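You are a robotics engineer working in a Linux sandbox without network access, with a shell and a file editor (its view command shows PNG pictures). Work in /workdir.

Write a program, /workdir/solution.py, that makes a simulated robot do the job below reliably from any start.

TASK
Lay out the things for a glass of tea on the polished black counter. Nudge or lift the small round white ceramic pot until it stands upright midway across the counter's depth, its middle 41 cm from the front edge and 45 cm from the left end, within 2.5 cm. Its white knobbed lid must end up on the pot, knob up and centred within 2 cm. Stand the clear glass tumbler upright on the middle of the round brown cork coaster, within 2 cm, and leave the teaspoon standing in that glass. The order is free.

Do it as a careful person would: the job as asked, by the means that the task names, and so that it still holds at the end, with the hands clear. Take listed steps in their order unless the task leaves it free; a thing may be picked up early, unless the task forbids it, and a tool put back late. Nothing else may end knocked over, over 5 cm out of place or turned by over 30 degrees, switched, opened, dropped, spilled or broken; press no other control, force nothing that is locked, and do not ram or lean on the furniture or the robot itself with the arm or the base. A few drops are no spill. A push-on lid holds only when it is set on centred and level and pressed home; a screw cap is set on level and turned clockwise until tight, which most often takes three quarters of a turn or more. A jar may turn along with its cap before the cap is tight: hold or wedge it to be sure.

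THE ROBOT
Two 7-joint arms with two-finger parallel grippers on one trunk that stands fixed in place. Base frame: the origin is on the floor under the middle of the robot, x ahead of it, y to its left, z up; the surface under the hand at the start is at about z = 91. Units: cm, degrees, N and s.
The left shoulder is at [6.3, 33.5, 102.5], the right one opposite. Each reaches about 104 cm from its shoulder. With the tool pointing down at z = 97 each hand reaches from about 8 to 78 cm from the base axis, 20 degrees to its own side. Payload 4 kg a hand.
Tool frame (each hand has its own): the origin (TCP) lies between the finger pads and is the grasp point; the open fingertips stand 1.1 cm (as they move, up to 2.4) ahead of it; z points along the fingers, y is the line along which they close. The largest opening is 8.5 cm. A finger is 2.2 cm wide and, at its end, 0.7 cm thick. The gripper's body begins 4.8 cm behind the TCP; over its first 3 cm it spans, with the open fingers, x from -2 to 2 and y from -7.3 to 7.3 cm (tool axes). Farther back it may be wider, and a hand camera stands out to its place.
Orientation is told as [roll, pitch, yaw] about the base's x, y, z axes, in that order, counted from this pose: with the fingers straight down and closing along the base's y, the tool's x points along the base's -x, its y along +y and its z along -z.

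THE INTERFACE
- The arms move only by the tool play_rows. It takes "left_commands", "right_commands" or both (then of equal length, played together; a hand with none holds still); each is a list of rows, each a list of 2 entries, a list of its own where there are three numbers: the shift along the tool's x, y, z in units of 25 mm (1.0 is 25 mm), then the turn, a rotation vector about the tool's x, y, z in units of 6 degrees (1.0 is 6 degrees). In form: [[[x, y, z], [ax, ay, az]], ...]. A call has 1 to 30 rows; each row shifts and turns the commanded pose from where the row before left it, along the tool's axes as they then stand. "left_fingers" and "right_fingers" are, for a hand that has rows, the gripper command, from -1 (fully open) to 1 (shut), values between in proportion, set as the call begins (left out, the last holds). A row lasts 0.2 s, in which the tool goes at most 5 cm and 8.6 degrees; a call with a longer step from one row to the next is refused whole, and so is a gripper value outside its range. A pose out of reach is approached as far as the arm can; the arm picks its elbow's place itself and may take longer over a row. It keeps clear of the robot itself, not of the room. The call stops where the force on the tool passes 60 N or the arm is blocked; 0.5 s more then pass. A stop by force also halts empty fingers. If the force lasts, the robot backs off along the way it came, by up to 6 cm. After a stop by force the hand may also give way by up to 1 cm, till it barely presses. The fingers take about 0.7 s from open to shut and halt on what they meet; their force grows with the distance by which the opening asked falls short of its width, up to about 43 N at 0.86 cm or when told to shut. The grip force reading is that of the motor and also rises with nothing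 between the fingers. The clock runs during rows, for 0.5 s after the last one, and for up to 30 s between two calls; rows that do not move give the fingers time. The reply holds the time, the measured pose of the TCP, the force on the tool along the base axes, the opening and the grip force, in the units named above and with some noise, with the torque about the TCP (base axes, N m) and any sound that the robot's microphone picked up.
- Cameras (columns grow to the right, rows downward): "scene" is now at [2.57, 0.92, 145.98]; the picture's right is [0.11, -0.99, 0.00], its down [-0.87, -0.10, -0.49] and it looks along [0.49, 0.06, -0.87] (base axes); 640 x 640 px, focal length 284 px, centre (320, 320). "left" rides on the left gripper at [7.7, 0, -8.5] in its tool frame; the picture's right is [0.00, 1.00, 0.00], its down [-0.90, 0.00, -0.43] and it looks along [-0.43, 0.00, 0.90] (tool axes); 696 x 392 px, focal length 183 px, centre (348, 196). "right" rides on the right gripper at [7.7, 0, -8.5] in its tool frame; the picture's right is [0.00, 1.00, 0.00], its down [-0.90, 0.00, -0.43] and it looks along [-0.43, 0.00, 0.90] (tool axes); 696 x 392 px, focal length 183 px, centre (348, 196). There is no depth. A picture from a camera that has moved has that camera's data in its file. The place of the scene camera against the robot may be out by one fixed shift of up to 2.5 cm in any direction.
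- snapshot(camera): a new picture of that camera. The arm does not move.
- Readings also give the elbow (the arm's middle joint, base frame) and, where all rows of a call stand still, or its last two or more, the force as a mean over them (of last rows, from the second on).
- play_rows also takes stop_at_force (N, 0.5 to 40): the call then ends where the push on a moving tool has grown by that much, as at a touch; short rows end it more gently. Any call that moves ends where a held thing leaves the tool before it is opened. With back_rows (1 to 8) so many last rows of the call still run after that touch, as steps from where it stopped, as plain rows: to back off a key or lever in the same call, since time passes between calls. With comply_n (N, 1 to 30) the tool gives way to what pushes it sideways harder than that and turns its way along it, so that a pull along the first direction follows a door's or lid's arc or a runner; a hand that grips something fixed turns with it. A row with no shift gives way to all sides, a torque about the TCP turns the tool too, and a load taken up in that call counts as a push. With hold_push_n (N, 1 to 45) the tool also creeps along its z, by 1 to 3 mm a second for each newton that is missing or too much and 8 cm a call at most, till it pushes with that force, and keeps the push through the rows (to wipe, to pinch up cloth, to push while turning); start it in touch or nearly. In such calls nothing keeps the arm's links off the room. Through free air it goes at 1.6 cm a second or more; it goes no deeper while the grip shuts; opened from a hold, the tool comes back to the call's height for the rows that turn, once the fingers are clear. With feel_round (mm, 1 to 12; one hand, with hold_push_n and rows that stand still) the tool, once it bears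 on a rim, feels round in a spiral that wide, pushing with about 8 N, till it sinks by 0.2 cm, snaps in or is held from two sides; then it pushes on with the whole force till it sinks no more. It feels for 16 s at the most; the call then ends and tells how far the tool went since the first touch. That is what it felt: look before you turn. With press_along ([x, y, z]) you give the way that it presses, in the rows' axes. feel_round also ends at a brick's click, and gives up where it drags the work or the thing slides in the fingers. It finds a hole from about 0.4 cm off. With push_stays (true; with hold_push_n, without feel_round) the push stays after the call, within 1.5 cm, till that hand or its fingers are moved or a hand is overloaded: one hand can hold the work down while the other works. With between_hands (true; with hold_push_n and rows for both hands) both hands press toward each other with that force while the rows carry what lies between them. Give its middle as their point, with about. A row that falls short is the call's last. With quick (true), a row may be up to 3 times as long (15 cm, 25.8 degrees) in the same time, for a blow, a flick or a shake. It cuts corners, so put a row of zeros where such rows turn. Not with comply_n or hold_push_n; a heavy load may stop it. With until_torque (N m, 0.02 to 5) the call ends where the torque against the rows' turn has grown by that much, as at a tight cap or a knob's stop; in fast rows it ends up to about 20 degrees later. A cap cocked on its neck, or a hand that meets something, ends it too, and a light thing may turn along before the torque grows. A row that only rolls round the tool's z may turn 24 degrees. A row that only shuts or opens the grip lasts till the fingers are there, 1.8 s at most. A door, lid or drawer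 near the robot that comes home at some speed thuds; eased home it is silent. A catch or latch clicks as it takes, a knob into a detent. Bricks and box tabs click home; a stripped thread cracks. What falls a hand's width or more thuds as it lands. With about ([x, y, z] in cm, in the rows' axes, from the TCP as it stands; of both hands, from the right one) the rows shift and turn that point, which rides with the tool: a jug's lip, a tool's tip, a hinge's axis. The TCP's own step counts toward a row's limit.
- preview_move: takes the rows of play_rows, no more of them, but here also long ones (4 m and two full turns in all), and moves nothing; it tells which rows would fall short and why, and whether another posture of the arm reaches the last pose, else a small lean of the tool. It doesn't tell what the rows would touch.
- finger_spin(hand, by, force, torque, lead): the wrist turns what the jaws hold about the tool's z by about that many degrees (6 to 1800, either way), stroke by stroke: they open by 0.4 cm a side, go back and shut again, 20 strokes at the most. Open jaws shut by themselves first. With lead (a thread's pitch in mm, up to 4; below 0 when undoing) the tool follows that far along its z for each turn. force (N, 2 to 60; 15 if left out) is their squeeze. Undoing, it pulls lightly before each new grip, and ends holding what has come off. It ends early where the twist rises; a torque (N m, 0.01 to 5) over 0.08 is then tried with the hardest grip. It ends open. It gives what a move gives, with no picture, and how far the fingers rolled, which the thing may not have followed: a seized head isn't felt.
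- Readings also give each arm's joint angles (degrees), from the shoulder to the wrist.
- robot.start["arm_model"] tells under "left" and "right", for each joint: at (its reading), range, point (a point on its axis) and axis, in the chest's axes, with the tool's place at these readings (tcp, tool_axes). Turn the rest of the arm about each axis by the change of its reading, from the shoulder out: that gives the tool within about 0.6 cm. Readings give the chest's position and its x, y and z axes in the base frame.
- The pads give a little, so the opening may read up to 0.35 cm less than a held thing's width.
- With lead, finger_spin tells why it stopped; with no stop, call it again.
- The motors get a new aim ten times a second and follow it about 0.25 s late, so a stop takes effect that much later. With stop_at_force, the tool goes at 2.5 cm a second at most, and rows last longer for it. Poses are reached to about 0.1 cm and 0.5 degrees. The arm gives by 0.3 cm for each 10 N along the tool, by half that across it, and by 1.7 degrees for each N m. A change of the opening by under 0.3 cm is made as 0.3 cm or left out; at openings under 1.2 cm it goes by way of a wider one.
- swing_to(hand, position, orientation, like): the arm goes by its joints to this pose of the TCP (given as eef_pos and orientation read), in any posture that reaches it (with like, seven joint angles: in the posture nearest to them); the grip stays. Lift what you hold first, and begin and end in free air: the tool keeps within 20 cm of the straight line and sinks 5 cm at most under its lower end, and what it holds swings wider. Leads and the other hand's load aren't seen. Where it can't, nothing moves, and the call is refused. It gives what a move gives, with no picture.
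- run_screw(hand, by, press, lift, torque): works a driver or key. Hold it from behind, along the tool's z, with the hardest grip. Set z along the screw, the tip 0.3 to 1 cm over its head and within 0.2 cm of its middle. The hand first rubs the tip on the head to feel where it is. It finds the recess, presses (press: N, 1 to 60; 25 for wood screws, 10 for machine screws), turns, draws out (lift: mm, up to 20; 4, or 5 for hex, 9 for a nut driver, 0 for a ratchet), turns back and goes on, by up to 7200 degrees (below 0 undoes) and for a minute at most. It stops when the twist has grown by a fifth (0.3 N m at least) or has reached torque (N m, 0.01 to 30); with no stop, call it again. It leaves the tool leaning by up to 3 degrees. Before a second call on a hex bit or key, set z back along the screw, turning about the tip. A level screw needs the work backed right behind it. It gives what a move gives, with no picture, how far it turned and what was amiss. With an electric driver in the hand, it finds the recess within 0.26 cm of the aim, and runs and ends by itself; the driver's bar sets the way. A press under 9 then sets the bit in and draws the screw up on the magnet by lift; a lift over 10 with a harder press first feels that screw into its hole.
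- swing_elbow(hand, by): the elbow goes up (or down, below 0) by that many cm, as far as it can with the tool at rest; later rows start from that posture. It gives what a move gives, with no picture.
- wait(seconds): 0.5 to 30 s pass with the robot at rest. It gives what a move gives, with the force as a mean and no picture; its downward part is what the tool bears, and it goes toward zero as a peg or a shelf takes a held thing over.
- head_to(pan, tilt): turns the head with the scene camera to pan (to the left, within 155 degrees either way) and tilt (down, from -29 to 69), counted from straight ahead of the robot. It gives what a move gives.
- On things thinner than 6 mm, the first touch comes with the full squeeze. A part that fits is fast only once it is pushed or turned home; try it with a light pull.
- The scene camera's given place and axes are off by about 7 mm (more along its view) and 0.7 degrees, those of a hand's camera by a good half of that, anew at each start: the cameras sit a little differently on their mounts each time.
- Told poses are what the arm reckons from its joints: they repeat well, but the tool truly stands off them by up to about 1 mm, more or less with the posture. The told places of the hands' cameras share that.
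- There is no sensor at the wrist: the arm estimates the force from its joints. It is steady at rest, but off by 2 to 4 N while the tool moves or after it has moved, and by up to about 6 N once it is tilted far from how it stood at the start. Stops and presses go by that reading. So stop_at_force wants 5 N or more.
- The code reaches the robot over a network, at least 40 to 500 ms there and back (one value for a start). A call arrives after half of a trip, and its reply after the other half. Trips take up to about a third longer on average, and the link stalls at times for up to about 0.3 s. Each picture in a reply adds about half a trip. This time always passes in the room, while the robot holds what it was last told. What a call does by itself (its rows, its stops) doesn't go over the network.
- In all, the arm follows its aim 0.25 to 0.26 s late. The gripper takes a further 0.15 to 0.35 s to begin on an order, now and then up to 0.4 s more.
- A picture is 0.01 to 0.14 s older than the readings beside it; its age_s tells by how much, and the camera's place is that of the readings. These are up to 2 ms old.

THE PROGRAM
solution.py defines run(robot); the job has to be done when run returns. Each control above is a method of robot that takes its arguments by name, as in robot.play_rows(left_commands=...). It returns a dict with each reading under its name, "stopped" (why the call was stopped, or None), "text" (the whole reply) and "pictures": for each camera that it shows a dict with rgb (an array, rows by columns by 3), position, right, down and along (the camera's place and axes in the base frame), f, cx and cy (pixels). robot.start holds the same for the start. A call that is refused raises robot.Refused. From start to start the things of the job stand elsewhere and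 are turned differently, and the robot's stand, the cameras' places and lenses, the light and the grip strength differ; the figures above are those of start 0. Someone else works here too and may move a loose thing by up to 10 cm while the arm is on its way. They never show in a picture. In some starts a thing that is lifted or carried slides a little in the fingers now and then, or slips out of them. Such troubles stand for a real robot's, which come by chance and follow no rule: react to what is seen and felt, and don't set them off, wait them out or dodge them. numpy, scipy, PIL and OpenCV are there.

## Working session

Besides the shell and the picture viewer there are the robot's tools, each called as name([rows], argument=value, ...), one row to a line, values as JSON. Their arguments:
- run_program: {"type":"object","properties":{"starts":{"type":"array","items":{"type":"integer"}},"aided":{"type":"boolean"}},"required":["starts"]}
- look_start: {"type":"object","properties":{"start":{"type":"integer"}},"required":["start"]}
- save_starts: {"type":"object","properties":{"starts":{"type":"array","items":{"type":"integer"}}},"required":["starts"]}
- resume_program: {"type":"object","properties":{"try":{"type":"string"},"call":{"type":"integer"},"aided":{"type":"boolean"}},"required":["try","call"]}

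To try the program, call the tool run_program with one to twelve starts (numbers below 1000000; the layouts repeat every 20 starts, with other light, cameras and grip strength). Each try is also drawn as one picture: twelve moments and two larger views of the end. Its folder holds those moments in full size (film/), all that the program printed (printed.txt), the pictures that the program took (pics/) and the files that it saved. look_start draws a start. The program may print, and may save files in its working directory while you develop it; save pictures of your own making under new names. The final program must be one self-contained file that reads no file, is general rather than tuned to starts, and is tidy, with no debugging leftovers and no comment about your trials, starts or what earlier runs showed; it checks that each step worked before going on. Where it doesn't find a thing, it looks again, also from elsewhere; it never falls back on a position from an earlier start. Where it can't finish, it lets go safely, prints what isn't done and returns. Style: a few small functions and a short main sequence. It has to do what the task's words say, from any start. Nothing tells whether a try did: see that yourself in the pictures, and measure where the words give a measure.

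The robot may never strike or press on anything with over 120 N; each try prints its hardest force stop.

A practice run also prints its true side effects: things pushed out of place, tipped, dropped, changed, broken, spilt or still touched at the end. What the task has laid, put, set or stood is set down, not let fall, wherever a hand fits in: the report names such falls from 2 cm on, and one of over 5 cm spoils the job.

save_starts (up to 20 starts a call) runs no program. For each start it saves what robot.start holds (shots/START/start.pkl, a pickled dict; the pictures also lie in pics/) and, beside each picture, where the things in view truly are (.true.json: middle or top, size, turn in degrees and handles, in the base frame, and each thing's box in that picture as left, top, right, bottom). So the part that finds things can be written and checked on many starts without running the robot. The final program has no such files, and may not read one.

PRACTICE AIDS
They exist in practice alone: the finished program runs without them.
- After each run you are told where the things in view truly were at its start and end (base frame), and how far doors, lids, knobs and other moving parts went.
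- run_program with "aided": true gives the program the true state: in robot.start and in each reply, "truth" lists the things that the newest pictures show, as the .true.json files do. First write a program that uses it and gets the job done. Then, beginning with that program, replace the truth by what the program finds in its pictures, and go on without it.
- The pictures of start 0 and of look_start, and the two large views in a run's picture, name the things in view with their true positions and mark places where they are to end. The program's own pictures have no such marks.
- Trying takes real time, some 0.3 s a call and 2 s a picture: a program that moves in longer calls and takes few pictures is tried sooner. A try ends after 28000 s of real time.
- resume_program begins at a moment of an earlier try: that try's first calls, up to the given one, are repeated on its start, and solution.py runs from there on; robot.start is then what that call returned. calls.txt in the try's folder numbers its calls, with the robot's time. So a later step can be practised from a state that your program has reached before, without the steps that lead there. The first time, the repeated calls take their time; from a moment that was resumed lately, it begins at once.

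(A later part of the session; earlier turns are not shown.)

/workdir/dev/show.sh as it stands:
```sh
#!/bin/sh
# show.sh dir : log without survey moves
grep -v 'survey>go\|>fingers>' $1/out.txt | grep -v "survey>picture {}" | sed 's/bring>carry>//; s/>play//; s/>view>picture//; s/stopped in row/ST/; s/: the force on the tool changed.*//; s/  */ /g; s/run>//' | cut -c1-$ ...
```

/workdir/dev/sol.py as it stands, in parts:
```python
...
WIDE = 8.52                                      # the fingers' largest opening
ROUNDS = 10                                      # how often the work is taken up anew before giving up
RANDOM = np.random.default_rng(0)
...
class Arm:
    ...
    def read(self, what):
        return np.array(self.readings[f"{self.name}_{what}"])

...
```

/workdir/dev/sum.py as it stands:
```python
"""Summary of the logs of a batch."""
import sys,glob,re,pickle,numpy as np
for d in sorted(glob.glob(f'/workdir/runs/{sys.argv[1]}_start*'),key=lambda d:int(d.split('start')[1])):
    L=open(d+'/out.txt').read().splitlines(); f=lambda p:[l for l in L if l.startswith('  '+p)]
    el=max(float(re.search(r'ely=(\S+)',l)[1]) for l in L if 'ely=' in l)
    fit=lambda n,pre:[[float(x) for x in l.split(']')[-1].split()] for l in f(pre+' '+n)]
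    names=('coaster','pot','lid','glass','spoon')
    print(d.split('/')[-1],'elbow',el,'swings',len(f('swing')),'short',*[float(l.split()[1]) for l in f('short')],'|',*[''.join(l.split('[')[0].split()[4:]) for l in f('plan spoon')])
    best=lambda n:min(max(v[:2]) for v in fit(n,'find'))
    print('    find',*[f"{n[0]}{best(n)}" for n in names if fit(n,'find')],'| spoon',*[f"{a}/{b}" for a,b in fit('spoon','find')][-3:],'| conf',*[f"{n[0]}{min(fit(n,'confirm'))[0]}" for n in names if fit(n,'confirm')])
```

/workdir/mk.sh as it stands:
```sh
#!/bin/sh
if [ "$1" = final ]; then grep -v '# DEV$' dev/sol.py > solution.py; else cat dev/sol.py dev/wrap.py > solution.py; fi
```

run_program(starts=[11,13,15,16,17,18,19,27,24,29], aided=true)

```text
start 11: the program ran to its end; ended at 232 s after 108 calls; force stops 0; side effects: none; picture: runs/023_start11/film.png
truly, at the start (base frame, cm): sugar bowl middle [51.6, 16.4, 94.2], turned 83.0 degrees; granite counter top [67.0, -40.0, 91.0], turned -90.0 degrees; sugar bowl lid middle [34.9, -2.8, 92.8], turned 173.0 degrees; tumbler middle [47.5, -7.4, 95.6], turned -136.0 degrees; coaster middle [54.2, -26.2, 91.3], turned -50.0 degrees; teaspoon middle [37.6, 26.1, 91.8], turned 166.0 degrees; glass top [47.5, -7.4, 92.2], turned -136.0 degrees; mortar middle [53.1, 36.0, 95.5], turned -90.0 degrees
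truly, at the end (base frame, cm): sugar bowl middle [69.3, 9.5, 94.2], turned 53.0 degrees; granite counter top [67.0, -40.0, 91.0], turned -90.0 degrees; sugar bowl lid middle [69.4, 9.5, 98.6], turned -142.0 degrees; tumbler middle [54.1, -26.2, 96.2], turned -166.0 degrees; coaster middle [54.2, -26.2, 91.3], turned -50.0 degrees; teaspoon middle [55.5, -27.0, 98.7], turned 148.0 degrees; glass top [54.1, -26.2, 92.8], turned -166.0 degrees; mortar middle [53.1, 36.0, 95.5], turned -90.0 degrees; pestle middle [55.1, 47.5, 92.9], turned -2.0 degrees; top drawer middle [52.2, 24.0, 77.9], slid to 0.0 (shut 0.0, open 47.5); grinder dial middle [75.2, -16.9, 98.2], turned to 0.0 degrees (shut 0.0, open 144.0)
truly, parts that move: top drawer slides from 0 (shut) to 475 (open) mm: 0 at the start, 0 to 0 on the way, 0 at the end; grinder dial turns from 0 (shut) to 144 (open) degrees: 0 at the start, 0 to 0 on the way, 0 at the end; kettle switch turns from 0 (shut) to 14 (open) degrees: 0 at the start, 0 to 0 on the way, 0 at the end; kettle lid turns from 0 (shut) to 82 (open) degrees: -0 at the start, -0 to -0 on the way, -0 at the end; second drawer slides from 0 (shut) to 475 (open) mm: 0 at the start, 0 to 0 on the way, 0 at the end; timer dial turns from 0 (shut) to 355 (open) degrees: 0 at the start, 0 to 0 on the way, 0 at the end
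All is laid out.

start 13: the program ran to its end; ended at 227 s after 112 calls; force stops 0; side effects: none; picture: runs/023_start13/film.png
truly, at the start (base frame, cm): sugar bowl middle [66.4, -10.6, 94.2], turned 179.0 degrees; granite counter top [67.0, -40.0, 91.0], turned -90.0 degrees; sugar bowl lid middle [39.2, 0.9, 92.8], turned -177.0 degrees; tumbler middle [49.4, -39.4, 95.6], turned -96.0 degrees; coaster middle [39.0, -20.4, 91.3], turned -166.0 degrees; teaspoon middle [40.3, 20.3, 91.8], turned -80.0 degrees; glass top [49.4, -39.4, 92.2], turned -96.0 degrees; mortar middle [64.0, 23.2, 95.5], turned -90.0 degrees
truly, at the end (base frame, cm): sugar bowl middle [69.3, 9.8, 94.2], turned -120.0 degrees; granite counter top [67.0, -40.0, 91.0], turned -90.0 degrees; sugar bowl lid middle [69.3, 9.7, 98.6], turned -102.0 degrees; tumbler middle [38.9, -20.4, 96.2], turned -51.0 degrees; coaster middle [39.0, -20.4, 91.3], turned -166.0 degrees; teaspoon middle [38.4, -22.0, 98.7], turned 74.0 degrees; glass top [38.9, -20.4, 92.8], turned -51.0 degrees; mortar middle [64.0, 23.2, 95.5], turned -90.0 degrees; pestle middle [66.0, 34.7, 92.9], turned -2.0 degrees; top drawer middle [52.2, 24.0, 77.9], slid to 0.0 (shut 0.0, open 47.5); grinder dial middle [75.2, -16.9, 98.2], turned to 0.0 degrees (shut 0.0, open 144.0)
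truly, parts that move: top drawer slides from 0 (shut) to 475 (open) mm: 0 at the start, 0 to 0 on the way, 0 at the end; grinder dial turns from 0 (shut) to 144 (open) degrees: 0 at the start, 0 to 0 on the way, 0 at the end; kettle switch turns from 0 (shut) to 14 (open) degrees: 0 at the start, 0 to 0 on the way, 0 at the end; kettle lid turns from 0 (shut) to 82 (open) degrees: -0 at the start, -0 to -0 on the way, -0 at the end; timer dial turns from 0 (shut) to 355 (open) degrees: 0 at the start, 0 to 0 on the way, 0 at the end; second drawer slides from 0 (shut) to 475 (open) mm: 0 at the start, 0 to 0 on the way, 0 at the end
All is laid out.

start 15: the program ran to its end; ended at 217 s after 111 calls; force stops 0; side effects: none; picture: runs/023_start15/film.png
truly, at the start (base frame, cm): sugar bowl middle [69.0, -4.9, 94.2], turned -90.0 degrees; granite counter top [72.0, -40.0, 91.0], turned -90.0 degrees; sugar bowl lid middle [50.1, 10.0, 92.8], turned -86.0 degrees; tumbler middle [51.9, -42.1, 95.6], turned 167.0 degrees; coaster middle [44.3, -27.7, 91.3], turned 86.0 degrees; teaspoon middle [63.5, 12.2, 91.8], turned 62.0 degrees; glass top [51.9, -42.1, 92.2], turned 167.0 degrees; mortar middle [69.0, 28.7, 95.5], turned -90.0 degrees; top drawer middle [57.2, 24.0, 77.9], slid to 0.0 (shut 0.0, open 47.5); grinder dial middle [80.2, -16.9, 98.2], turned to 0.0 degrees (shut 0.0, open 144.0); pestle middle [71.0, 40.2, 92.9], turned -2.0 degrees
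truly, at the end (base frame, cm): sugar bowl middle [74.3, 9.6, 94.2], turned -90.0 degrees; granite counter top [72.0, -40.0, 91.0], turned -90.0 degrees; sugar bowl lid middle [74.3, 9.6, 98.6], turned -71.0 degrees; tumbler middle [44.2, -27.6, 96.2], turned 166.0 degrees; coaster middle [44.3, -27.7, 91.3], turned 86.0 degrees; teaspoon middle [44.1, -29.3, 98.7], turned 91.0 degrees; glass top [44.2, -27.6, 92.8], turned 166.0 degrees; mortar middle [69.0, 28.7, 95.5], turned -90.0 degrees; pestle middle [71.0, 40.2, 92.9], turned -2.0 degrees; top drawer middle [57.2, 24.0, 77.9], slid to 0.0 (shut 0.0, open 47.5)
truly, parts that move: top drawer slides from 0 (shut) to 475 (open) mm: 0 at the start, 0 to 0 on the way, 0 at the end; grinder dial turns from 0 (shut) to 144 (open) degrees: 0 at the start, 0 to 0 on the way, 0 at the end; kettle lid turns from 0 (shut) to 82 (open) degrees: -0 at the start, -0 to -0 on the way, -0 at the end; kettle switch turns from 0 (shut) to 14 (open) degrees: 0 at the start, 0 to 0 on the way, 0 at the end; timer dial turns from 0 (shut) to 355 (open) degrees: 0 at the start, 0 to 0 on the way, 0 at the end; second drawer slides from 0 (shut) to 475 (open) mm: 0 at the start, 0 to 0 on the way, 0 at the end
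All is laid out.

start 16: the program ran to its end; ended at 239 s after 125 calls; force stops 0; side effects: none; picture: runs/023_start16/film.png
truly, at the start (base frame, cm): sugar bowl middle [51.0, -5.3, 94.2], turned -40.0 degrees; granite counter top [72.0, -35.0, 91.0], turned -90.0 degrees; sugar bowl lid middle [64.6, 2.6, 92.8], turned 90.0 degrees; tumbler middle [50.3, -32.7, 95.6], turned -131.0 degrees; coaster middle [65.5, -28.8, 91.3], turned 147.0 degrees; teaspoon middle [38.1, 26.1, 91.8], turned -77.0 degrees; glass top [50.3, -32.7, 92.2], turned -131.0 degrees; grinder dial middle [80.2, -11.9, 98.2], turned to 0.0 degrees (shut 0.0, open 144.0); mortar middle [69.0, 32.2, 95.5], turned -90.0 degrees
truly, at the end (base frame, cm): sugar bowl middle [74.2, 14.4, 94.2], turned -25.0 degrees; sugar bowl lid middle [74.1, 14.4, 98.6], turned 135.0 degrees; tumbler middle [65.4, -28.9, 96.2], turned -146.0 degrees; coaster middle [65.5, -28.8, 91.3], turned 147.0 degrees; teaspoon middle [67.0, -29.3, 98.7], turned 164.0 degrees; glass top [65.4, -28.9, 92.8], turned -146.0 degrees; mortar middle [69.0, 32.2, 95.5], turned -90.0 degrees; top drawer middle [57.2, 29.0, 77.9], slid to 0.0 (shut 0.0, open 47.5)
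truly, parts that move: grinder dial turns from 0 (shut) to 144 (open) degrees: 0 at the start, 0 to 0 on the way, 0 at the end; top drawer slides from 0 (shut) to 475 (open) mm: 0 at the start, 0 to 0 on the way, 0 at the end; kettle switch turns from 0 (shut) to 14 (open) degrees: 0 at the start, 0 to 0 on the way, 0 at the end; kettle lid turns from 0 (shut) to 82 (open) degrees: -0 at the start, -0 to -0 on the way, -0 at the end; timer dial turns from 0 (shut) to 355 (open) degrees: 0 at the start, 0 to 0 on the way, 0 at the end; second drawer slides from 0 (shut) to 475 (open) mm: 0 at the start, 0 to 0 on the way, 0 at the end
All is laid out.

start 17: the program ran to its end; ended at 219 s after 110 calls; force stops 0; side effects: none; picture: runs/023_start17/film.png
truly, at the start (base frame, cm): sugar bowl middle [57.4, 14.3, 94.2], turned 143.0 degrees; granite counter top [67.0, -40.0, 91.0], turned -90.0 degrees; sugar bowl lid middle [39.2, -2.7, 92.8], turned 73.0 degrees; tumbler middle [41.0, -33.1, 95.6], turned 97.0 degrees; coaster middle [61.3, -29.3, 91.3], turned -5.0 degrees; teaspoon middle [32.6, 25.1, 91.8], turned -103.0 degrees; glass top [41.0, -33.1, 92.2], turned 97.0 degrees; top drawer middle [52.2, 24.0, 77.9], slid to 0.0 (shut 0.0, open 47.5); mortar middle [69.3, 36.0, 95.5], turned -90.0 degrees
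truly, at the end (base frame, cm): sugar bowl middle [69.1, 9.1, 94.2], turned 114.0 degrees; granite counter top [67.0, -40.0, 91.0], turned -90.0 degrees; sugar bowl lid middle [69.2, 9.1, 98.6], turned 119.0 degrees; tumbler middle [61.1, -29.3, 96.2], turned 83.0 degrees; coaster middle [61.3, -29.3, 91.3], turned -5.0 degrees; teaspoon middle [62.5, -30.3, 98.7], turned 152.0 degrees; glass top [61.2, -29.3, 92.8], turned 83.0 degrees; mortar middle [69.3, 36.0, 95.5], turned -90.0 degrees; top drawer middle [52.2, 24.0, 77.9], slid to 0.0 (shut 0.0, open 47.5); grinder dial middle [75.2, -16.9, 98.2], turned to 0.0 degrees (shut 0.0, open 144.0)
truly, parts that move: top drawer slides from 0 (shut) to 475 (open) mm: 0 at the start, 0 to 0 on the way, 0 at the end; grinder dial turns from 0 (shut) to 144 (open) degrees: 0 at the start, 0 to 0 on the way, 0 at the end; kettle switch turns from 0 (shut) to 14 (open) degrees: 0 at the start, 0 to 0 on the way, 0 at the end; kettle lid turns from 0 (shut) to 82 (open) degrees: -0 at the start, -0 to -0 on the way, -0 at the end; second drawer slides from 0 (shut) to 475 (open) mm: 0 at the start, 0 to 0 on the way, 0 at the end; timer dial turns from 0 (shut) to 355 (open) degrees: 0 at the start, 0 to 0 on the way, 0 at the end
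All is laid out.

start 18: the program ran to its end; ended at 697 s after 307 calls; force stops 0; side effects: none; picture: runs/023_start18/film.png
truly, at the start (base frame, cm): sugar bowl middle [61.7, 13.3, 94.2], turned -156.0 degrees; granite counter top [67.0, -40.0, 91.0], turned -90.0 degrees; sugar bowl lid middle [42.7, -4.6, 92.8], turned 103.0 degrees; tumbler middle [40.0, -29.0, 95.6], turned -147.0 degrees; coaster middle [56.9, -32.7, 91.3], turned 124.0 degrees; teaspoon middle [40.7, 36.4, 91.8], turned 5.0 degrees; glass top [40.0, -29.0, 92.2], turned -147.0 degrees; mortar middle [56.2, 36.0, 95.5], turned -90.0 degrees; top drawer middle [52.2, 24.0, 77.9], slid to 0.0 (shut 0.0, open 47.5); pestle middle [58.2, 47.5, 92.9], turned -2.0 degrees; grinder dial middle [75.2, -16.9, 98.2], turned to 0.0 degrees (shut 0.0, open 144.0); grinder jar middle [81.9, -11.1, 110.9], turned 115.0 degrees; grinder jar lid middle [82.9, -13.3, 117.2], turned 115.0 degrees
truly, at the end (base frame, cm): sugar bowl middle [69.3, 9.4, 94.2], turned -156.0 degrees; sugar bowl lid middle [69.2, 9.4, 98.6], turned 155.0 degrees; tumbler middle [58.2, -33.1, 96.2], turned -157.0 degrees; coaster middle [57.3, -32.8, 91.3], turned 127.0 degrees; teaspoon middle [59.2, -34.5, 98.7], turned 119.0 degrees; glass top [58.2, -33.1, 92.8], turned -157.0 degrees; mortar middle [56.2, 36.0, 95.5], turned -90.0 degrees; pestle middle [58.2, 47.5, 92.9], turned -2.0 degrees; top drawer middle [52.2, 24.0, 77.9], slid to 0.0 (shut 0.0, open 47.5); grinder dial middle [75.2, -16.9, 98.2], turned to 0.0 degrees (shut 0.0, open 144.0)
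truly, parts that move: top drawer slides from 0 (shut) to 475 (open) mm: 0 at the start, 0 to 0 on the way, 0 at the end; grinder dial turns from 0 (shut) to 144 (open) degrees: 0 at the start, 0 to 0 on the way, 0 at the end; kettle switch turns from 0 (shut) to 14 (open) degrees: 0 at the start, 0 to 0 on the way, 0 at the end; kettle lid turns from 0 (shut) to 82 (open) degrees: -0 at the start, -0 to -0 on the way, -0 at the end; timer dial turns from 0 (shut) to 355 (open) degrees: 0 at the start, 0 to 0 on the way, 0 at the end; second drawer slides from 0 (shut) to 475 (open) mm: 0 at the start, 0 to 0 on the way, 0 at the end
Looking again: stopped in row 10 (right hand): the held thing left the tool; the commanded pose is now the measured one
Looking again: stopped in row 8 (left hand): the held thing left the tool; the commanded pose is now the measured one
Looking again: stopped in row 4 (left hand): the held thing left the tool; the commanded pose is now the measured one
Looking again: stopped in row 1 (left hand): the held thing left the tool; the commanded pose is now the measured one
Looking again: stopped in row 9 (right hand): the held thing left the tool; the commanded pose is now the measured one
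All is laid out.

start 19: the program ran to its end; ended at 512 s after 254 calls; force stops 0; side effects: none; picture: runs/023_start19/film.png
truly, at the start (base frame, cm): sugar bowl middle [58.8, 16.6, 94.2], turned 73.0 degrees; granite counter top [67.0, -40.0, 91.0], turned -90.0 degrees; sugar bowl lid middle [41.2, 18.5, 92.8], turned 175.0 degrees; tumbler middle [42.2, -36.1, 95.6], turned -110.0 degrees; coaster middle [60.8, -30.8, 91.3], turned 89.0 degrees; teaspoon middle [37.1, 39.2, 91.8], turned 70.0 degrees; glass top [42.2, -36.1, 92.2], turned -110.0 degrees; mortar middle [55.9, 36.0, 95.5], turned -90.0 degrees; top drawer middle [52.2, 24.0, 77.9], slid to 0.0 (shut 0.0, open 47.5)
truly, at the end (base frame, cm): sugar bowl middle [69.0, 9.4, 94.2], turned 46.0 degrees; granite counter top [67.0, -40.0, 91.0], turned -90.0 degrees; sugar bowl lid middle [69.1, 9.4, 98.6], turned -161.0 degrees; tumbler middle [60.8, -30.8, 96.2], turned -114.0 degrees; coaster middle [60.8, -30.8, 91.3], turned 89.0 degrees; teaspoon middle [62.0, -31.8, 98.7], turned 142.0 degrees; glass top [60.8, -30.8, 92.8], turned -114.0 degrees; mortar middle [55.9, 36.0, 95.5], turned -90.0 degrees; pestle middle [57.9, 47.5, 92.9], turned -2.0 degrees; top drawer middle [52.2, 24.0, 77.9], slid to 0.0 (shut 0.0, open 47.5); grinder dial middle [75.2, -16.9, 98.2], turned to 0.0 degrees (shut 0.0, open 144.0)
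truly, parts that move: top drawer slides from 0 (shut) to 475 (open) mm: 0 at the start, 0 to 0 on the way, 0 at the end; grinder dial turns from 0 (shut) to 144 (open) degrees: 0 at the start, 0 to 0 on the way, 0 at the end; kettle switch turns from 0 (shut) to 14 (open) degrees: 0 at the start, 0 to 0 on the way, 0 at the end; kettle lid turns from 0 (shut) to 82 (open) degrees: -0 at the start, -0 to -0 on the way, -0 at the end; second drawer slides from 0 (shut) to 475 (open) mm: 0 at the start, 0 to 0 on the way, 0 at the end; timer dial turns from 0 (shut) to 355 (open) degrees: 0 at the start, 0 to 0 on the way, 0 at the end
Looking again: stopped in row 11 (left hand): the held thing left the tool; the commanded pose is now the measured one
Looking again: stopped in row 13 (left hand): the held thing left the tool; the commanded pose is now the measured one
Looking again: stopped in row 4 (right hand): the held thing left the tool; the commanded pose is now the measured one
Looking again: stopped in row 6 (right hand): the held thing left the tool; the commanded pose is now the measured one
All is laid out.

start 27: the program ran to its end; ended at 216 s after 126 calls; force stops 0; side effects: none; picture: runs/023_start27/film.png
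truly, at the start (base frame, cm): sugar bowl middle [51.5, 14.2, 94.2], turned -17.0 degrees; granite counter top [62.0, -40.0, 91.0], turned -90.0 degrees; sugar bowl lid middle [28.1, 15.6, 92.8], turned -179.0 degrees; tumbler middle [35.5, -12.9, 95.6], turned -120.0 degrees; coaster middle [33.2, -28.5, 91.3], turned -35.0 degrees; teaspoon middle [29.7, 35.1, 91.8], turned -149.0 degrees; glass top [35.5, -12.9, 92.2], turned -120.0 degrees; mortar middle [49.2, 36.0, 95.5], turned -90.0 degrees; top drawer middle [47.2, 24.0, 77.9], slid to 0.0 (shut 0.0, open 47.5); pestle middle [51.2, 47.5, 92.9], turned -2.0 degrees; grinder dial middle [70.2, -16.9, 98.2], turned to 0.0 degrees (shut 0.0, open 144.0); grinder jar lid middle [77.9, -13.3, 117.2], turned 115.0 degrees; grinder jar middle [76.9, -11.1, 110.9], turned 115.0 degrees
truly, at the end (base frame, cm): sugar bowl middle [64.3, 9.6, 94.2], turned -44.0 degrees; granite counter top [62.0, -40.0, 91.0], turned -90.0 degrees; sugar bowl lid middle [64.3, 9.5, 98.6], turned 121.0 degrees; tumbler middle [33.1, -28.5, 96.2], turned -151.0 degrees; coaster middle [33.2, -28.5, 91.3], turned -35.0 degrees; teaspoon middle [32.9, -30.2, 98.7], turned 83.0 degrees; glass top [33.1, -28.5, 92.8], turned -151.0 degrees; mortar middle [49.2, 36.0, 95.5], turned -90.0 degrees; pestle middle [51.2, 47.5, 92.9], turned -2.0 degrees; grinder dial middle [70.2, -16.9, 98.2], turned to 0.0 degrees (shut 0.0, open 144.0); top drawer middle [47.2, 24.0, 77.9], slid to 0.0 (shut 0.0, open 47.5); kettle switch middle [74.3, -34.8, 94.8], turned to 0.0 degrees (shut 0.0, open 14.0); grinder jar lid middle [77.9, -13.3, 117.2], turned 115.0 degrees; kettle lid middle [83.5, -31.5, 110.5], turned to -0.0 degrees (shut 0.0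, open 82.0); grinder jar middle [76.9, -11.1, 110.9], turned 115.0 degrees
truly, parts that move: top drawer slides from 0 (shut) to 475 (open) mm: 0 at the start, 0 to 0 on the way, 0 at the end; grinder dial turns from 0 (shut) to 144 (open) degrees: 0 at the start, 0 to 0 on the way, 0 at the end; kettle switch turns from 0 (shut) to 14 (open) degrees: 0 at the start, 0 to 0 on the way, 0 at the end; kettle lid turns from 0 (shut) to 82 (open) degrees: -0 at the start, -0 to -0 on the way, -0 at the end; second drawer slides from 0 (shut) to 475 (open) mm: 0 at the start, 0 to 0 on the way, 0 at the end; timer dial turns from 0 (shut) to 355 (open) degrees: 0 at the start, 0 to 0 on the way, 0 at the end
All is laid out.

start 24: the program ran to its end; ended at 249 s after 125 calls; force stops 0; side effects: none; picture: runs/023_start24/film.png
truly, at the start (base frame, cm): sugar bowl middle [57.1, 5.9, 94.2], turned 173.0 degrees; granite counter top [67.0, -40.0, 91.0], turned -90.0 degrees; sugar bowl lid middle [33.1, -0.4, 92.8], turned 174.0 degrees; tumbler middle [38.4, -19.7, 95.6], turned 83.0 degrees; coaster middle [51.2, -14.8, 91.3], turned 45.0 degrees; teaspoon middle [42.5, 39.4, 91.8], turned -79.0 degrees; glass top [38.4, -19.7, 92.2], turned 83.0 degrees; mortar middle [67.0, 36.0, 95.5], turned -90.0 degrees; top drawer middle [52.2, 24.0, 77.9], slid to 0.0 (shut 0.0, open 47.5)
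truly, at the end (base frame, cm): sugar bowl middle [69.3, 9.3, 94.2], turned -173.0 degrees; granite counter top [67.0, -40.0, 91.0], turned -90.0 degrees; sugar bowl lid middle [69.2, 9.3, 98.6], turned -141.0 degrees; tumbler middle [51.1, -15.0, 96.2], turned 83.0 degrees; coaster middle [51.2, -14.8, 91.3], turned 45.0 degrees; teaspoon middle [52.7, -15.4, 98.7], turned 166.0 degrees; glass top [51.1, -15.0, 92.8], turned 83.0 degrees; mortar middle [67.0, 36.0, 95.5], turned -90.0 degrees; top drawer middle [52.2, 24.0, 77.9], slid to 0.0 (shut 0.0, open 47.5); grinder dial middle [75.2, -16.9, 98.2], turned to 0.0 degrees (shut 0.0, open 144.0)
truly, parts that move: top drawer slides from 0 (shut) to 475 (open) mm: 0 at the start, 0 to 0 on the way, 0 at the end; grinder dial turns from 0 (shut) to 144 (open) degrees: 0 at the start, 0 to 0 on the way, 0 at the end; kettle switch turns from 0 (shut) to 14 (open) degrees: 0 at the start, 0 to 0 on the way, 0 at the end; kettle lid turns from 0 (shut) to 82 (open) degrees: -0 at the start, -0 to -0 on the way, -0 at the end; timer dial turns from 0 (shut) to 355 (open) degrees: 0 at the start, 0 to 0 on the way, 0 at the end; second drawer slides from 0 (shut) to 475 (open) mm: 0 at the start, 0 to 0 on the way, 0 at the end
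All is laid out.

start 29: the program ran to its end; ended at 271 s after 146 calls; force stops 0; side effects: none; picture: runs/023_start29/film.png
truly, at the start (base frame, cm): sugar bowl middle [53.3, 9.3, 94.2], turned -140.0 degrees; granite counter top [67.0, -40.0, 91.0], turned -90.0 degrees; sugar bowl lid middle [33.0, -4.5, 92.8], turned 94.0 degrees; tumbler middle [45.2, -5.8, 95.6], turned 167.0 degrees; coaster middle [46.7, -42.0, 91.3], turned 78.0 degrees; teaspoon middle [36.6, 22.8, 91.8], turned -99.0 degrees; grinder dial middle [75.2, -16.9, 98.2], turned to 0.0 degrees (shut 0.0, open 144.0); mortar middle [64.0, 27.2, 95.5], turned -90.0 degrees; grinder jar middle [81.9, -11.1, 110.9], turned 115.0 degrees; grinder jar lid middle [82.9, -13.2, 117.2], turned 115.0 degrees; top drawer middle [52.2, 24.0, 77.9], slid to 0.0 (shut 0.0, open 47.5); kettle switch middle [79.3, -34.8, 94.8], turned to 0.0 degrees (shut 0.0, open 14.0); mixer grinder middle [82.9, -13.2, 98.8], turned -65.0 degrees
truly, at the end (base frame, cm): sugar bowl middle [69.3, 9.4, 94.2], turned -155.0 degrees; granite counter top [67.0, -40.0, 91.0], turned -90.0 degrees; sugar bowl lid middle [69.3, 9.4, 98.6], turned 151.0 degrees; tumbler middle [46.7, -42.1, 96.2], turned 102.0 degrees; coaster middle [46.7, -42.0, 91.3], turned 78.0 degrees; teaspoon middle [47.6, -43.5, 98.7], turned 119.0 degrees; glass top [46.7, -42.1, 92.8], turned 102.0 degrees; mortar middle [64.0, 27.2, 95.5], turned -90.0 degrees; pestle middle [66.0, 38.7, 92.9], turned -2.0 degrees; top drawer middle [52.2, 24.0, 77.9], slid to 0.0 (shut 0.0, open 47.5); grinder dial middle [75.2, -16.9, 98.2], turned to 0.0 degrees (shut 0.0, open 144.0)
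truly, parts that move: grinder dial turns from 0 (shut) to 144 (open) degrees: 0 at the start, 0 to 0 on the way, 0 at the end; top drawer slides from 0 (shut) to 475 (open) mm: 0 at the start, 0 to 0 on the way, 0 at the end; kettle switch turns from 0 (shut) to 14 (open) degrees: 0 at the start, 0 to 0 on the way, 0 at the end; kettle lid turns from 0 (shut) to 82 (open) degrees: -0 at the start, -0 to -0 on the way, -0 at the end; second drawer slides from 0 (shut) to 475 (open) mm: 0 at the start, 0 to 0 on the way, 0 at the end; timer dial turns from 0 (shut) to 355 (open) degrees: 0 at the start, 0 to 0 on the way, 0 at the end
Looking again: stopped in row 4 (right hand): the held thing left the tool; the commanded pose is now the measured one
All is laid out.
```

```bash
cd /workdir && python3 dev/sum.py 023; for s in 18 19; do echo == $s; dev/show.sh runs/023_start$s 175 | grep "plan \|Looking\|left the tool\|pic .*{'\|short\|find glass\|find spoon" ; done
```

```text
023_start11 elbow 34.11 swings 0 short 0.03 -0.0 0.06 -0.82 | left(0,180,15)
    find c2.63 p1.7 l1.92 g2.47 s1.57 | spoon 1.57/0.62 0.81/1.65 | conf c1.41 p2.36 l1.39 g1.98 s1.89
023_start13 elbow 33.1 swings 2 short 0.11 0.11 0.03 -0.95 | left(0,180,15)
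    find c2.67 p1.76 l2.12 g1.86 s1.62 | spoon 1.91/0.63 0.83/1.62 | conf c1.39 p2.46 l1.59 g1.88 s1.75
023_start15 elbow 33.21 swings 1 short 0.14 0.08 0.06 -1.21 | left(0,180,15)
    find c2.57 p1.73 l2.14 g1.67 s1.65 | spoon 1.67/0.71 0.81/1.65 | conf c1.62 p2.43 l1.67 g2.03 s2.13
023_start16 elbow 33.3 swings 0 short 0.12 0.09 0.1 0.16 -1.0 | left(0,180,25) left(0,0,0) right(0,180,15)
    find c2.25 p1.42 l1.78 g1.64 s1.58 | spoon 1.82/0.66 0.74/1.58 | conf c1.3 p2.33 l1.69 g2.04 s1.87
023_start17 elbow 33.4 swings 0 short 0.07 0.09 0.66 -0.89 | left(0,180,15)
    find c2.53 p1.73 l2.12 g1.71 s1.57 | spoon 1.57/0.79 0.79/1.67 | conf c1.52 p2.52 l1.64 g2.05 s1.89
023_start18 elbow 33.51 swings 0 short 0.04 0.11 0.06 0.11 -0.84 | left(0,180,25) left(0,0,0) left(0,180,25) left(0,0,0) left(0,180,25) left(0,0,0) right(0,180,15) right(0,180,15)
    find c2.42 p1.75 l2.17 g1.88 s1.29 | spoon 1.56/0.75 1.56/0.64 0.94/1.67 | conf c1.49 p2.4 l1.66 g1.81 s1.41
023_start19 elbow 33.89 swings 0 short 0.13 0.07 0.67 -0.82 | left(0,180,25) right(0,180,25) right(0,180,25) right(0,180,25)
    find c2.43 p1.69 l2.1 g1.69 s1.32 | spoon 1.8/0.63 1.74/0.62 0.81/1.67 | conf c1.5 p2.95 l1.65 g2.03 s1.77
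023_start24 elbow 33.3 swings 0 short 0.02 0.07 0.09 0.27 -0.97 | left(0,180,15) left(0,0,-15) right(0,180,15)
    find c2.63 p1.71 l1.67 g2.28 s1.65 | spoon 1.65/0.6 0.87/1.67 | conf c1.77 p2.37 l1.53 g1.74 s2.11
023_start27 elbow 38.1 swings 2 short 0.09 0.11 0.06 0.34 -1.08 | left(0,180,15) left(0,180,-15) left(0,180,15)
    find c2.24 p1.82 l1.98 g1.91 s1.44 | spoon 1.44/1.1 0.77/1.64 | conf c1.68 p2.79 l1.62 g2.04 s1.5
023_start29 elbow 34.61 swings 0 short 0.02 0.12 0.08 -0.98 | left(0,180,25)
    find c2.4 p1.87 l1.51 g1.52 s1.64 | spoon 1.8/0.71 1.95/0.58 0.78/1.64 | conf c1.45 p2.45 l1.53 g1.93 s1.68
== 18
 pic 3 l survey>picture {' bowl': ([61.7, 13.3, 94.2], 0), 'l lid': ([42.7, -4.6, 92.8], 0), 'mbler': ([40.0, -29.0, 95.6], 0), 'aster': ([56.9, -32.7, 91.3], 0), 'spoon': ([4
 find glass [ 40.06 -29.05 91. 0. 0. ] 2.24 0.48
 find spoon [40.82 36.42 91. 8. 0. ] 1.44 0.49
 plan glass coaster 1.5 right (0, 0, 0) [ 40.1 -29.1 91. 0. 0. ] [ 56.9 -32.7 91.6 345. 0. ]
 [76] r place>travel>go>order n=11 p=[55.72, -32.29, 102.77] q3=31.1 q67=[80.5, -2.5] ely=-27.0 F=[0.4, -0.1, -1.1] o=2.59 ST 10 (right hand): the held thing left the tool; th
Looking again: ST 10 (right hand): the held thing left the tool; the commanded pose is now the measured one
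 pic 14 l survey>picture {'mbler': ([50.5, -30.8, 96.0], 7), 'aster': ([57.3, -32.8, 91.3], 0)}
 find glass [ 50.13 -30.72 91. 0. 0. ] 1.96 0.7
 find spoon [40.81 36.45 91. 8. 0. ] 1.4 0.75
 plan glass coaster 1.3 right (0, 0, 0) [ 50.1 -30.7 91. 0. 0. ] [ 57.3 -32.8 91.6 0. 0. ]
 pic 25 r place {'mbler': ([57.9, -32.9, 99.5], 7)}
 short 0.04
 pic 26 r view>picture {'mbler': ([58.2, -33.1, 96.2], 0)}
 plan pot spot 0.6 left (0, 0, 10) [ 61.6 13.3 91. 345. 0. ] [ 69.2 9.5 91. 345. 0. ]
 short 0.11
 pic 28 l view>picture {' bowl': ([69.3, 9.4, 94.2], 0)}
 plan lid pot 13.0 left (0, 0, 20) [ 42.7 -4.6 91. 330. 0. ] [ 69.2 9.4 96.8 315. 0. ]
 [223] l place>travel>go>order n=20 p=[50.15, 5.73, 98.71] q3=-6.2 q67=[43.6, 8.4] ely=27.6 F=[-0.2, -0.1, -0.9] o=0.0 ST 8 (left hand): the held thing left the tool; the comm
Looking again: ST 8 (left hand): the held thing left the tool; the commanded pose is now the measured one
 pic 30 l survey>picture {'l lid': ([48.0, 2.1, 92.8], 0)}
 find glass [ 58.38 -33.13 91.6 0. 0. ] 1.51 2.62
 find spoon [40.79 36.45 91. 8. 0. ] 1.36 0.74
 plan lid pot 15.0 left (0, 0, 20) [ 48. 2.1 91. 315. 0. ] [69.2 9.4 96.8 15. 0. ]
 pic 41 l place {'l lid': ([61.4, 7.3, 101.5], 0)}
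 short 0.06
 pic 42 l view>picture {'l lid': ([69.2, 9.4, 98.6], 0)}
 plan spoon glass 2097.7 left (0, 180, 25) [40.8 36.5 91. 8. 0. ] [ 59.2 -33.9 100.6 135. -75. ]
 plan spoon None 4.7 left (0, 0, 0) [40.8 36.5 91. 8. 0. ] [ 50.2 -5. 91. 315. 0. ]
Looking again: ST 4 (left hand): the held thing left the tool; the commanded pose is now the measured one
 pic 44 l survey>picture {'spoon': ([40.5, 36.6, 91.8], 13)}
 find glass [ 58.38 -33.15 91.6 0. 0. ] 1.43 2.61
 find spoon [40.53 36.64 91. 8. 0. ] 1.29 0.88
 plan spoon glass 2102.4 left (0, 180, 25) [40.5 36.6 91. 8. 0. ] [ 59.2 -33.9 100.6 135. -75. ]
 plan spoon None 5.0 left (0, 0, 0) [40.5 36.6 91. 8. 0. ] [ 38.3 -11. 91. 300. 0. ]
Looking again: ST 1 (left hand): the held thing left the tool; the commanded pose is now the measured one
 pic 55 l survey>picture {'spoon': ([40.1, 36.1, 91.8], 0)}
 find glass [ 58.35 -33.24 91.6 0. 0. ] 1.67 2.72
 find spoon [40.27 36.03 91. 0. 0. ] 1.56 0.75
 plan spoon glass 2081.2 left (0, 180, 25) [40.3 36. 91. 0. 0. ] [ 58.9 -34.2 100.6 120. -75. ]
 plan spoon None 4.8 left (0, 0, 0) [40.3 36. 91. 0. 0. ] [ 38.3 -8. 91. 300. 0. ]
 short 0.11
 pic 66 l bring>set_aside>carry {'spoon': ([38.2, -7.9, 91.8], 0)}
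 plan spoon glass 11.5 right (0, 180, 15) [ 38.3 -8. 91. 300. 0. ] [ 59.3 -33.8 100.6 150. -75. ]
 [544] r place>travel>go>order n=25 p=[43.1, -11.5, 98.03] q3=6.5 q67=[75.2, 36.6] ely=-22.4 F=[-1.3, 0.6, -1.8] o=0.0 ST 9 (right hand): the held thing left the tool; the com
Looking again: ST 9 (right hand): the held thing left the tool; the commanded pose is now the measured one
 pic 68 l survey>picture {'spoon': ([41.4, -12.1, 91.8], 13)}
 find glass [ 58.4 -33.12 91.6 0. 0. ] 1.45 2.58
 find spoon [ 41.37 -12.13 91. 264. 0. ] 1.56 0.64
 plan spoon glass 11.3 right (0, 180, 15) [ 41.4 -12.1 91. 264. 0. ] [ 59.4 -33.7 100.6 150. -75. ]
 pic 79 r place {'spoon': ([46.5, -25.8, 111.2], 95)}
 short -0.84
 pic 80 l survey>picture {'spoon': ([59.2, -34.5, 98.7], 53)}
 find glass [ 58.37 -33.12 91.6 0. 0. ] 1.1 1.88
 find spoon [ 58.37 -33.12 98.25 118. 0. ] 0.94 1.67
== 19
 pic 3 l survey>picture {' bowl': ([58.8, 16.6, 94.2], 0), 'l lid': ([41.2, 18.5, 92.8], 0), 'mbler': ([42.2, -36.1, 95.6], 0), 'aster': ([60.8, -30.8, 91.3], 0), 'spoon': ([3
 find glass [ 42.09 -36.21 91. 0. 0. ] 1.69 0.67
 find spoon [37.12 39.32 91. 72. 0. ] 1.34 0.73
 plan glass coaster 1.4 right (0, 0, 0) [ 42.1 -36.2 91. 345. 0. ] [ 60.6 -30.8 91.6 345. 0. ]
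 pic 14 r place {'mbler': ([60.7, -30.8, 99.1], 0)}
 short 0.13
 pic 15 r view>picture {'mbler': ([60.8, -30.8, 96.2], 0)}
 plan pot spot 0.8 left (0, 0, 10) [58.7 16.4 91. 0. 0. ] [ 69.2 9.4 91. 330. 0. ]
 short 0.07
 pic 17 l view>picture {' bowl': ([69.2, 9.4, 94.2], 0)}
 plan lid pot 14.5 left (0, 0, 20) [ 41.1 18.3 91. 330. 0. ] [69.2 9.2 96.8 15. 0. ]
 [118] l place>travel>go>order n=16 p=[53.9, 8.45, 100.76] q3=21.5 q67=[52.1, -42.9] ely=20.71 F=[0.5, 1.2, 0.1] o=0.0 ST 11 (left hand): the held thing left the tool; the com
Looking again: ST 11 (left hand): the held thing left the tool; the commanded pose is now the measured one
 pic 19 l survey>picture {'l lid': ([51.9, 9.0, 92.8], 0)}
 find glass [ 60.69 -30.86 91.6 0. 0. ] 1.64 2.82
 find spoon [37.12 39.19 91. 72. 0. ] 1.32 0.63
 plan lid pot 14.5 left (0, 0, 10) [ 51.9 8.8 91. 330. 0. ] [ 69.1 9.2 96.8 330. 0. ]
 pic 30 l place {'l lid': ([62.0, 13.3, 101.5], 0)}
 short 0.67
 pic 31 l view>picture {' bowl': ([69.0, 9.4, 94.2], 0), 'l lid': ([69.1, 9.4, 98.6], 0)}
 plan spoon glass 15.5 left (0, 180, 25) [37.1 39.2 91. 72. 0. ] [ 61.5 -31.6 100.6 135. -75. ]
 [227] l place>travel>go>order n=30 p=[40.26, 13.75, 96.99] q3=-20.6 q67=[78.9, 36.0] ely=24.91 F=[-1.0, 0.3, 0.8] o=0.0 ST 13 (left hand): the held thing left the tool; the c
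Looking again: ST 13 (left hand): the held thing left the tool; the commanded pose is now the measured one
 pic 33 l survey>picture {'spoon': ([39.7, 20.3, 91.8], 0)}
 find glass [ 60.69 -30.89 91.6 0. 0. ] 1.69 2.99
 find spoon [39.71 20.24 91. 84. 0. ] 1.91 0.6
 plan spoon glass 13.7 right (0, 180, 25) [39.7 20.2 91. 84. 0. ] [ 61.6 -31.4 100.6 150. -75. ]
 [296] r place>go>order n=4 p=[39.26, 16.5, 96.66] q3=21.3 q67=[48.8, -119.8] ely=-14.41 F=[0.5, 0.0, 0.3] o=0.0 ST 4 (right hand): the held thing left the tool; the commanded
Looking again: ST 4 (right hand): the held thing left the tool; the commanded pose is now the measured one
 pic 44 l survey>picture {'spoon': ([39.4, 19.5, 91.8], 13)}
 find glass [ 60.75 -30.84 91.6 0. 0. ] 1.57 2.79
 find spoon [39.39 19.42 91. 84. 0. ] 1.8 0.63
 plan spoon glass 12.9 right (0, 180, 25) [39.4 19.4 91. 84. 0. ] [ 61.7 -31.4 100.6 150. -75. ]
 [375] r place>travel>go>order n=29 p=[40.65, 7.75, 96.79] q3=3.6 q67=[52.7, -100.8] ely=-21.49 F=[1.4, 0.8, -0.4] o=0.0 ST 6 (right hand): the held thing left the tool; the c
Looking again: ST 6 (right hand): the held thing left the tool; the commanded pose is now the measured one
 pic 55 l survey>picture {'spoon': ([39.6, 14.0, 91.8], 0)}
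 find glass [ 60.73 -30.86 91.6 0. 0. ] 1.74 3.05
 find spoon [39.54 14.02 91. 84. 0. ] 1.74 0.62
 plan spoon glass 12.4 right (0, 180, 25) [39.5 14. 91. 84. 0. ] [ 61.7 -31.4 100.6 150. -75. ]
 pic 66 r place {'spoon': ([49.6, -24.4, 110.8], 52)}
 short -0.82
 pic 67 l survey>picture {'spoon': ([62.0, -31.8, 98.7], 53)}
 find glass [ 60.7 -30.85 91.6 0. 0. ] 1.0 1.96
 find spoon [ 60.7 -30.85 98.25 140. 0. ] 0.81 1.67
```

```bash
cd /workdir && sed -i 's/^ROUNDS = 10 /ROUNDS = 20 /' dev/sol.py && ./mk.sh final && python3 -m py_compile solution.py && wc -l solution.py && awk 'length>120' solution.py; grep -n "DEV\|truth\|open(\|pickle" solution.py; grep -n "print(" solution.py; python3 - <<'E'
import ast,re
src=open('/workdir/solution.py').read(); t=ast.parse(src)
names=[n.name for n in ast.walk(t) if isinstance(n,(ast.FunctionDef,ast.ClassDef))]+[x.id for n in t.body if isinstance(n,ast.Assign) for tg in n.targets for x in ast.walk(tg) if isinstance(x,ast.Name)]
print('unused:',[n for n in names if len(re.findall(r'\b'+n+r'\b',src))<2])
print('longest:',sorted(((n.end_lineno-n.lineno+1,n.name) for n in ast.walk(t) if isinstance(n,ast.FunctionDef)),reverse=True)[:6])
E
sed -n 62,122p solution.py; cp dev/sol.py dev/sol_024.py
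```

```text
706 solution.py
705:            print("Looking again:", trouble)
706:    print("Not seen in its place: " + ", ".join(undone) if undone else "All is laid out.")
unused: ['run']
longest: [(21, 'search'), (18, 'travel'), (18, 'relief'), (18, 'find'), (17, 'place'), (17, 'pick')]


# ------------------------------------------------------------------ the things

def ring(radius, height, sign=1):
    """An outline has rows of (place as x + iy, direction toward the brighter side, height)."""
    spoke = np.exp(2j * np.pi * np.arange(60) / 60)
    return np.column_stack([radius * spoke, -sign * spoke, np.full(60, height)])


def spoon_outline(heights):
    """The spoon's outline, given the heights of its handle, neck and tip."""
    along = np.linspace(-7, 1.8, 14)
    half_width = np.interp(along, [-7, -5.5, -3, 0, 1.8], [0.45, 0.58, 0.44, 0.25, 0.22])
    angle = np.linspace(-2.6, 2.6, 20)
    place = np.r_[along + 1j * half_width, along - 1j * half_width, 4.95 + 2.5 * np.cos(angle) + 1.6j * np.sin(angle)]
    normal = np.r_[np.full(28, 1j), 1.6 * np.cos(angle) + 2.5j * np.sin(angle)]
    height = np.interp(place.real, [-5.5, 2, 7.4], heights)
    return np.column_stack([place, normal / abs(normal), np.round(height / 0.3) * 0.3])


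# tone: the mix of colours that shows the outline; power: 2 for edges of either sign;
# near, far: the least score that counts, in one close view and in the views from all round
Look = namedtuple("Look", "outline tone power near far")
LOOKS = {
    "coaster": [Look(ring(5.05, 0.6), BROWN, 1, 0.38, 0.8)],
    "pot": [Look(np.vstack([ring(3.9, 6.5), ring(3.45, 6.5, -1)]), GREY, 1, 0.22, 0.44),
            Look(ring(3.95, 6.8), GREY, 1, 0.45, 0.92)],                   # with its lid on
    "lid": [Look(ring(3.95, 1.0), GREY, 1, 0.45, 0.92)],
    "glass": [Look(ring(3.9, 9.2), GREY, 2, 0.2, 0.4)],
    "spoon": [Look(spoon_outline([0.2, 1.4, 0.8]), GREY, 2, 0.27, 0.7),
              Look(spoon_outline([1.5, 0.5, 0.3]), GREY, 2, 0.31, 0.7)],   # upside down
}
POT_MOUTH = Look(ring(3.45, 6.5, -1), GREY, 1, 0.12, 0.24)
CORNER = Look(np.array([(n, 1j, 0) for n in range(50)] + [(-2j * n, 1, 0) for n in range(50)]), GREY, 2, 0.25, 0.5)
HEIGHTS = {"coaster": 0.6, "pot": 6.5, "lid": 3.6, "glass": 9.2, "spoon": 1.5}

# pinch: the point held, in the thing's axes; lead: how far it lies ahead of the TCP; opening: the fingers' gap before;
# widths: its range while they hold; cost: how much the grip is shunned; turn, lean: the hand's against the thing's
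Grip = namedtuple("Grip", "pinch lead opening widths cost turn lean")
UPRIGHT = list(itertools.product([0], [0, 10, 20, 30]))
LENGTHWISE = list(itertools.product([180, 0], [25, 15, 0, -15]))
GRIPS = {
    "glass": [Grip((0, 0, -9.1), -0.9, WIDE, (7.2, 8.5), 0, *way) for way in UPRIGHT],
    "pot": [Grip((0, 0, -6.2), 0.5, WIDE, (7.1, 8.5), 0, *way) for way in UPRIGHT],
    "lid": [Grip((0, 0, -2.9), 1.75, 4.0, (1.3, 2.6), 0, *way) for way in UPRIGHT],
    "spoon": [Grip((-3.2, 0, -0.6), 1.8, 3.0, (0.2, 1.5), 0, *way) for way in LENGTHWISE]    # by the handle
           + [Grip((4.9, 0, -0.6), 1.8, 4.8, (0.2, 3.9), 20, *way) for way in LENGTHWISE],   # by the bowl, if hemmed in
}

# What each thing goes onto, and how far above that one's underside it then rests.
SUPPORTS = {"glass": ("coaster", 0.6), "pot": ("spot", 0.0), "lid": ("pot", 5.8), "spoon": ("glass", 6.65)}


# ------------------------------------------------------------------ seeing

class View:
    """A hand camera's picture; mount is the shift and turn by which the camera sits off its told pose."""

    def __init__(self, picture, mount):
        told = np.column_stack([picture[k] for k in ("right", "down", "along")])
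```

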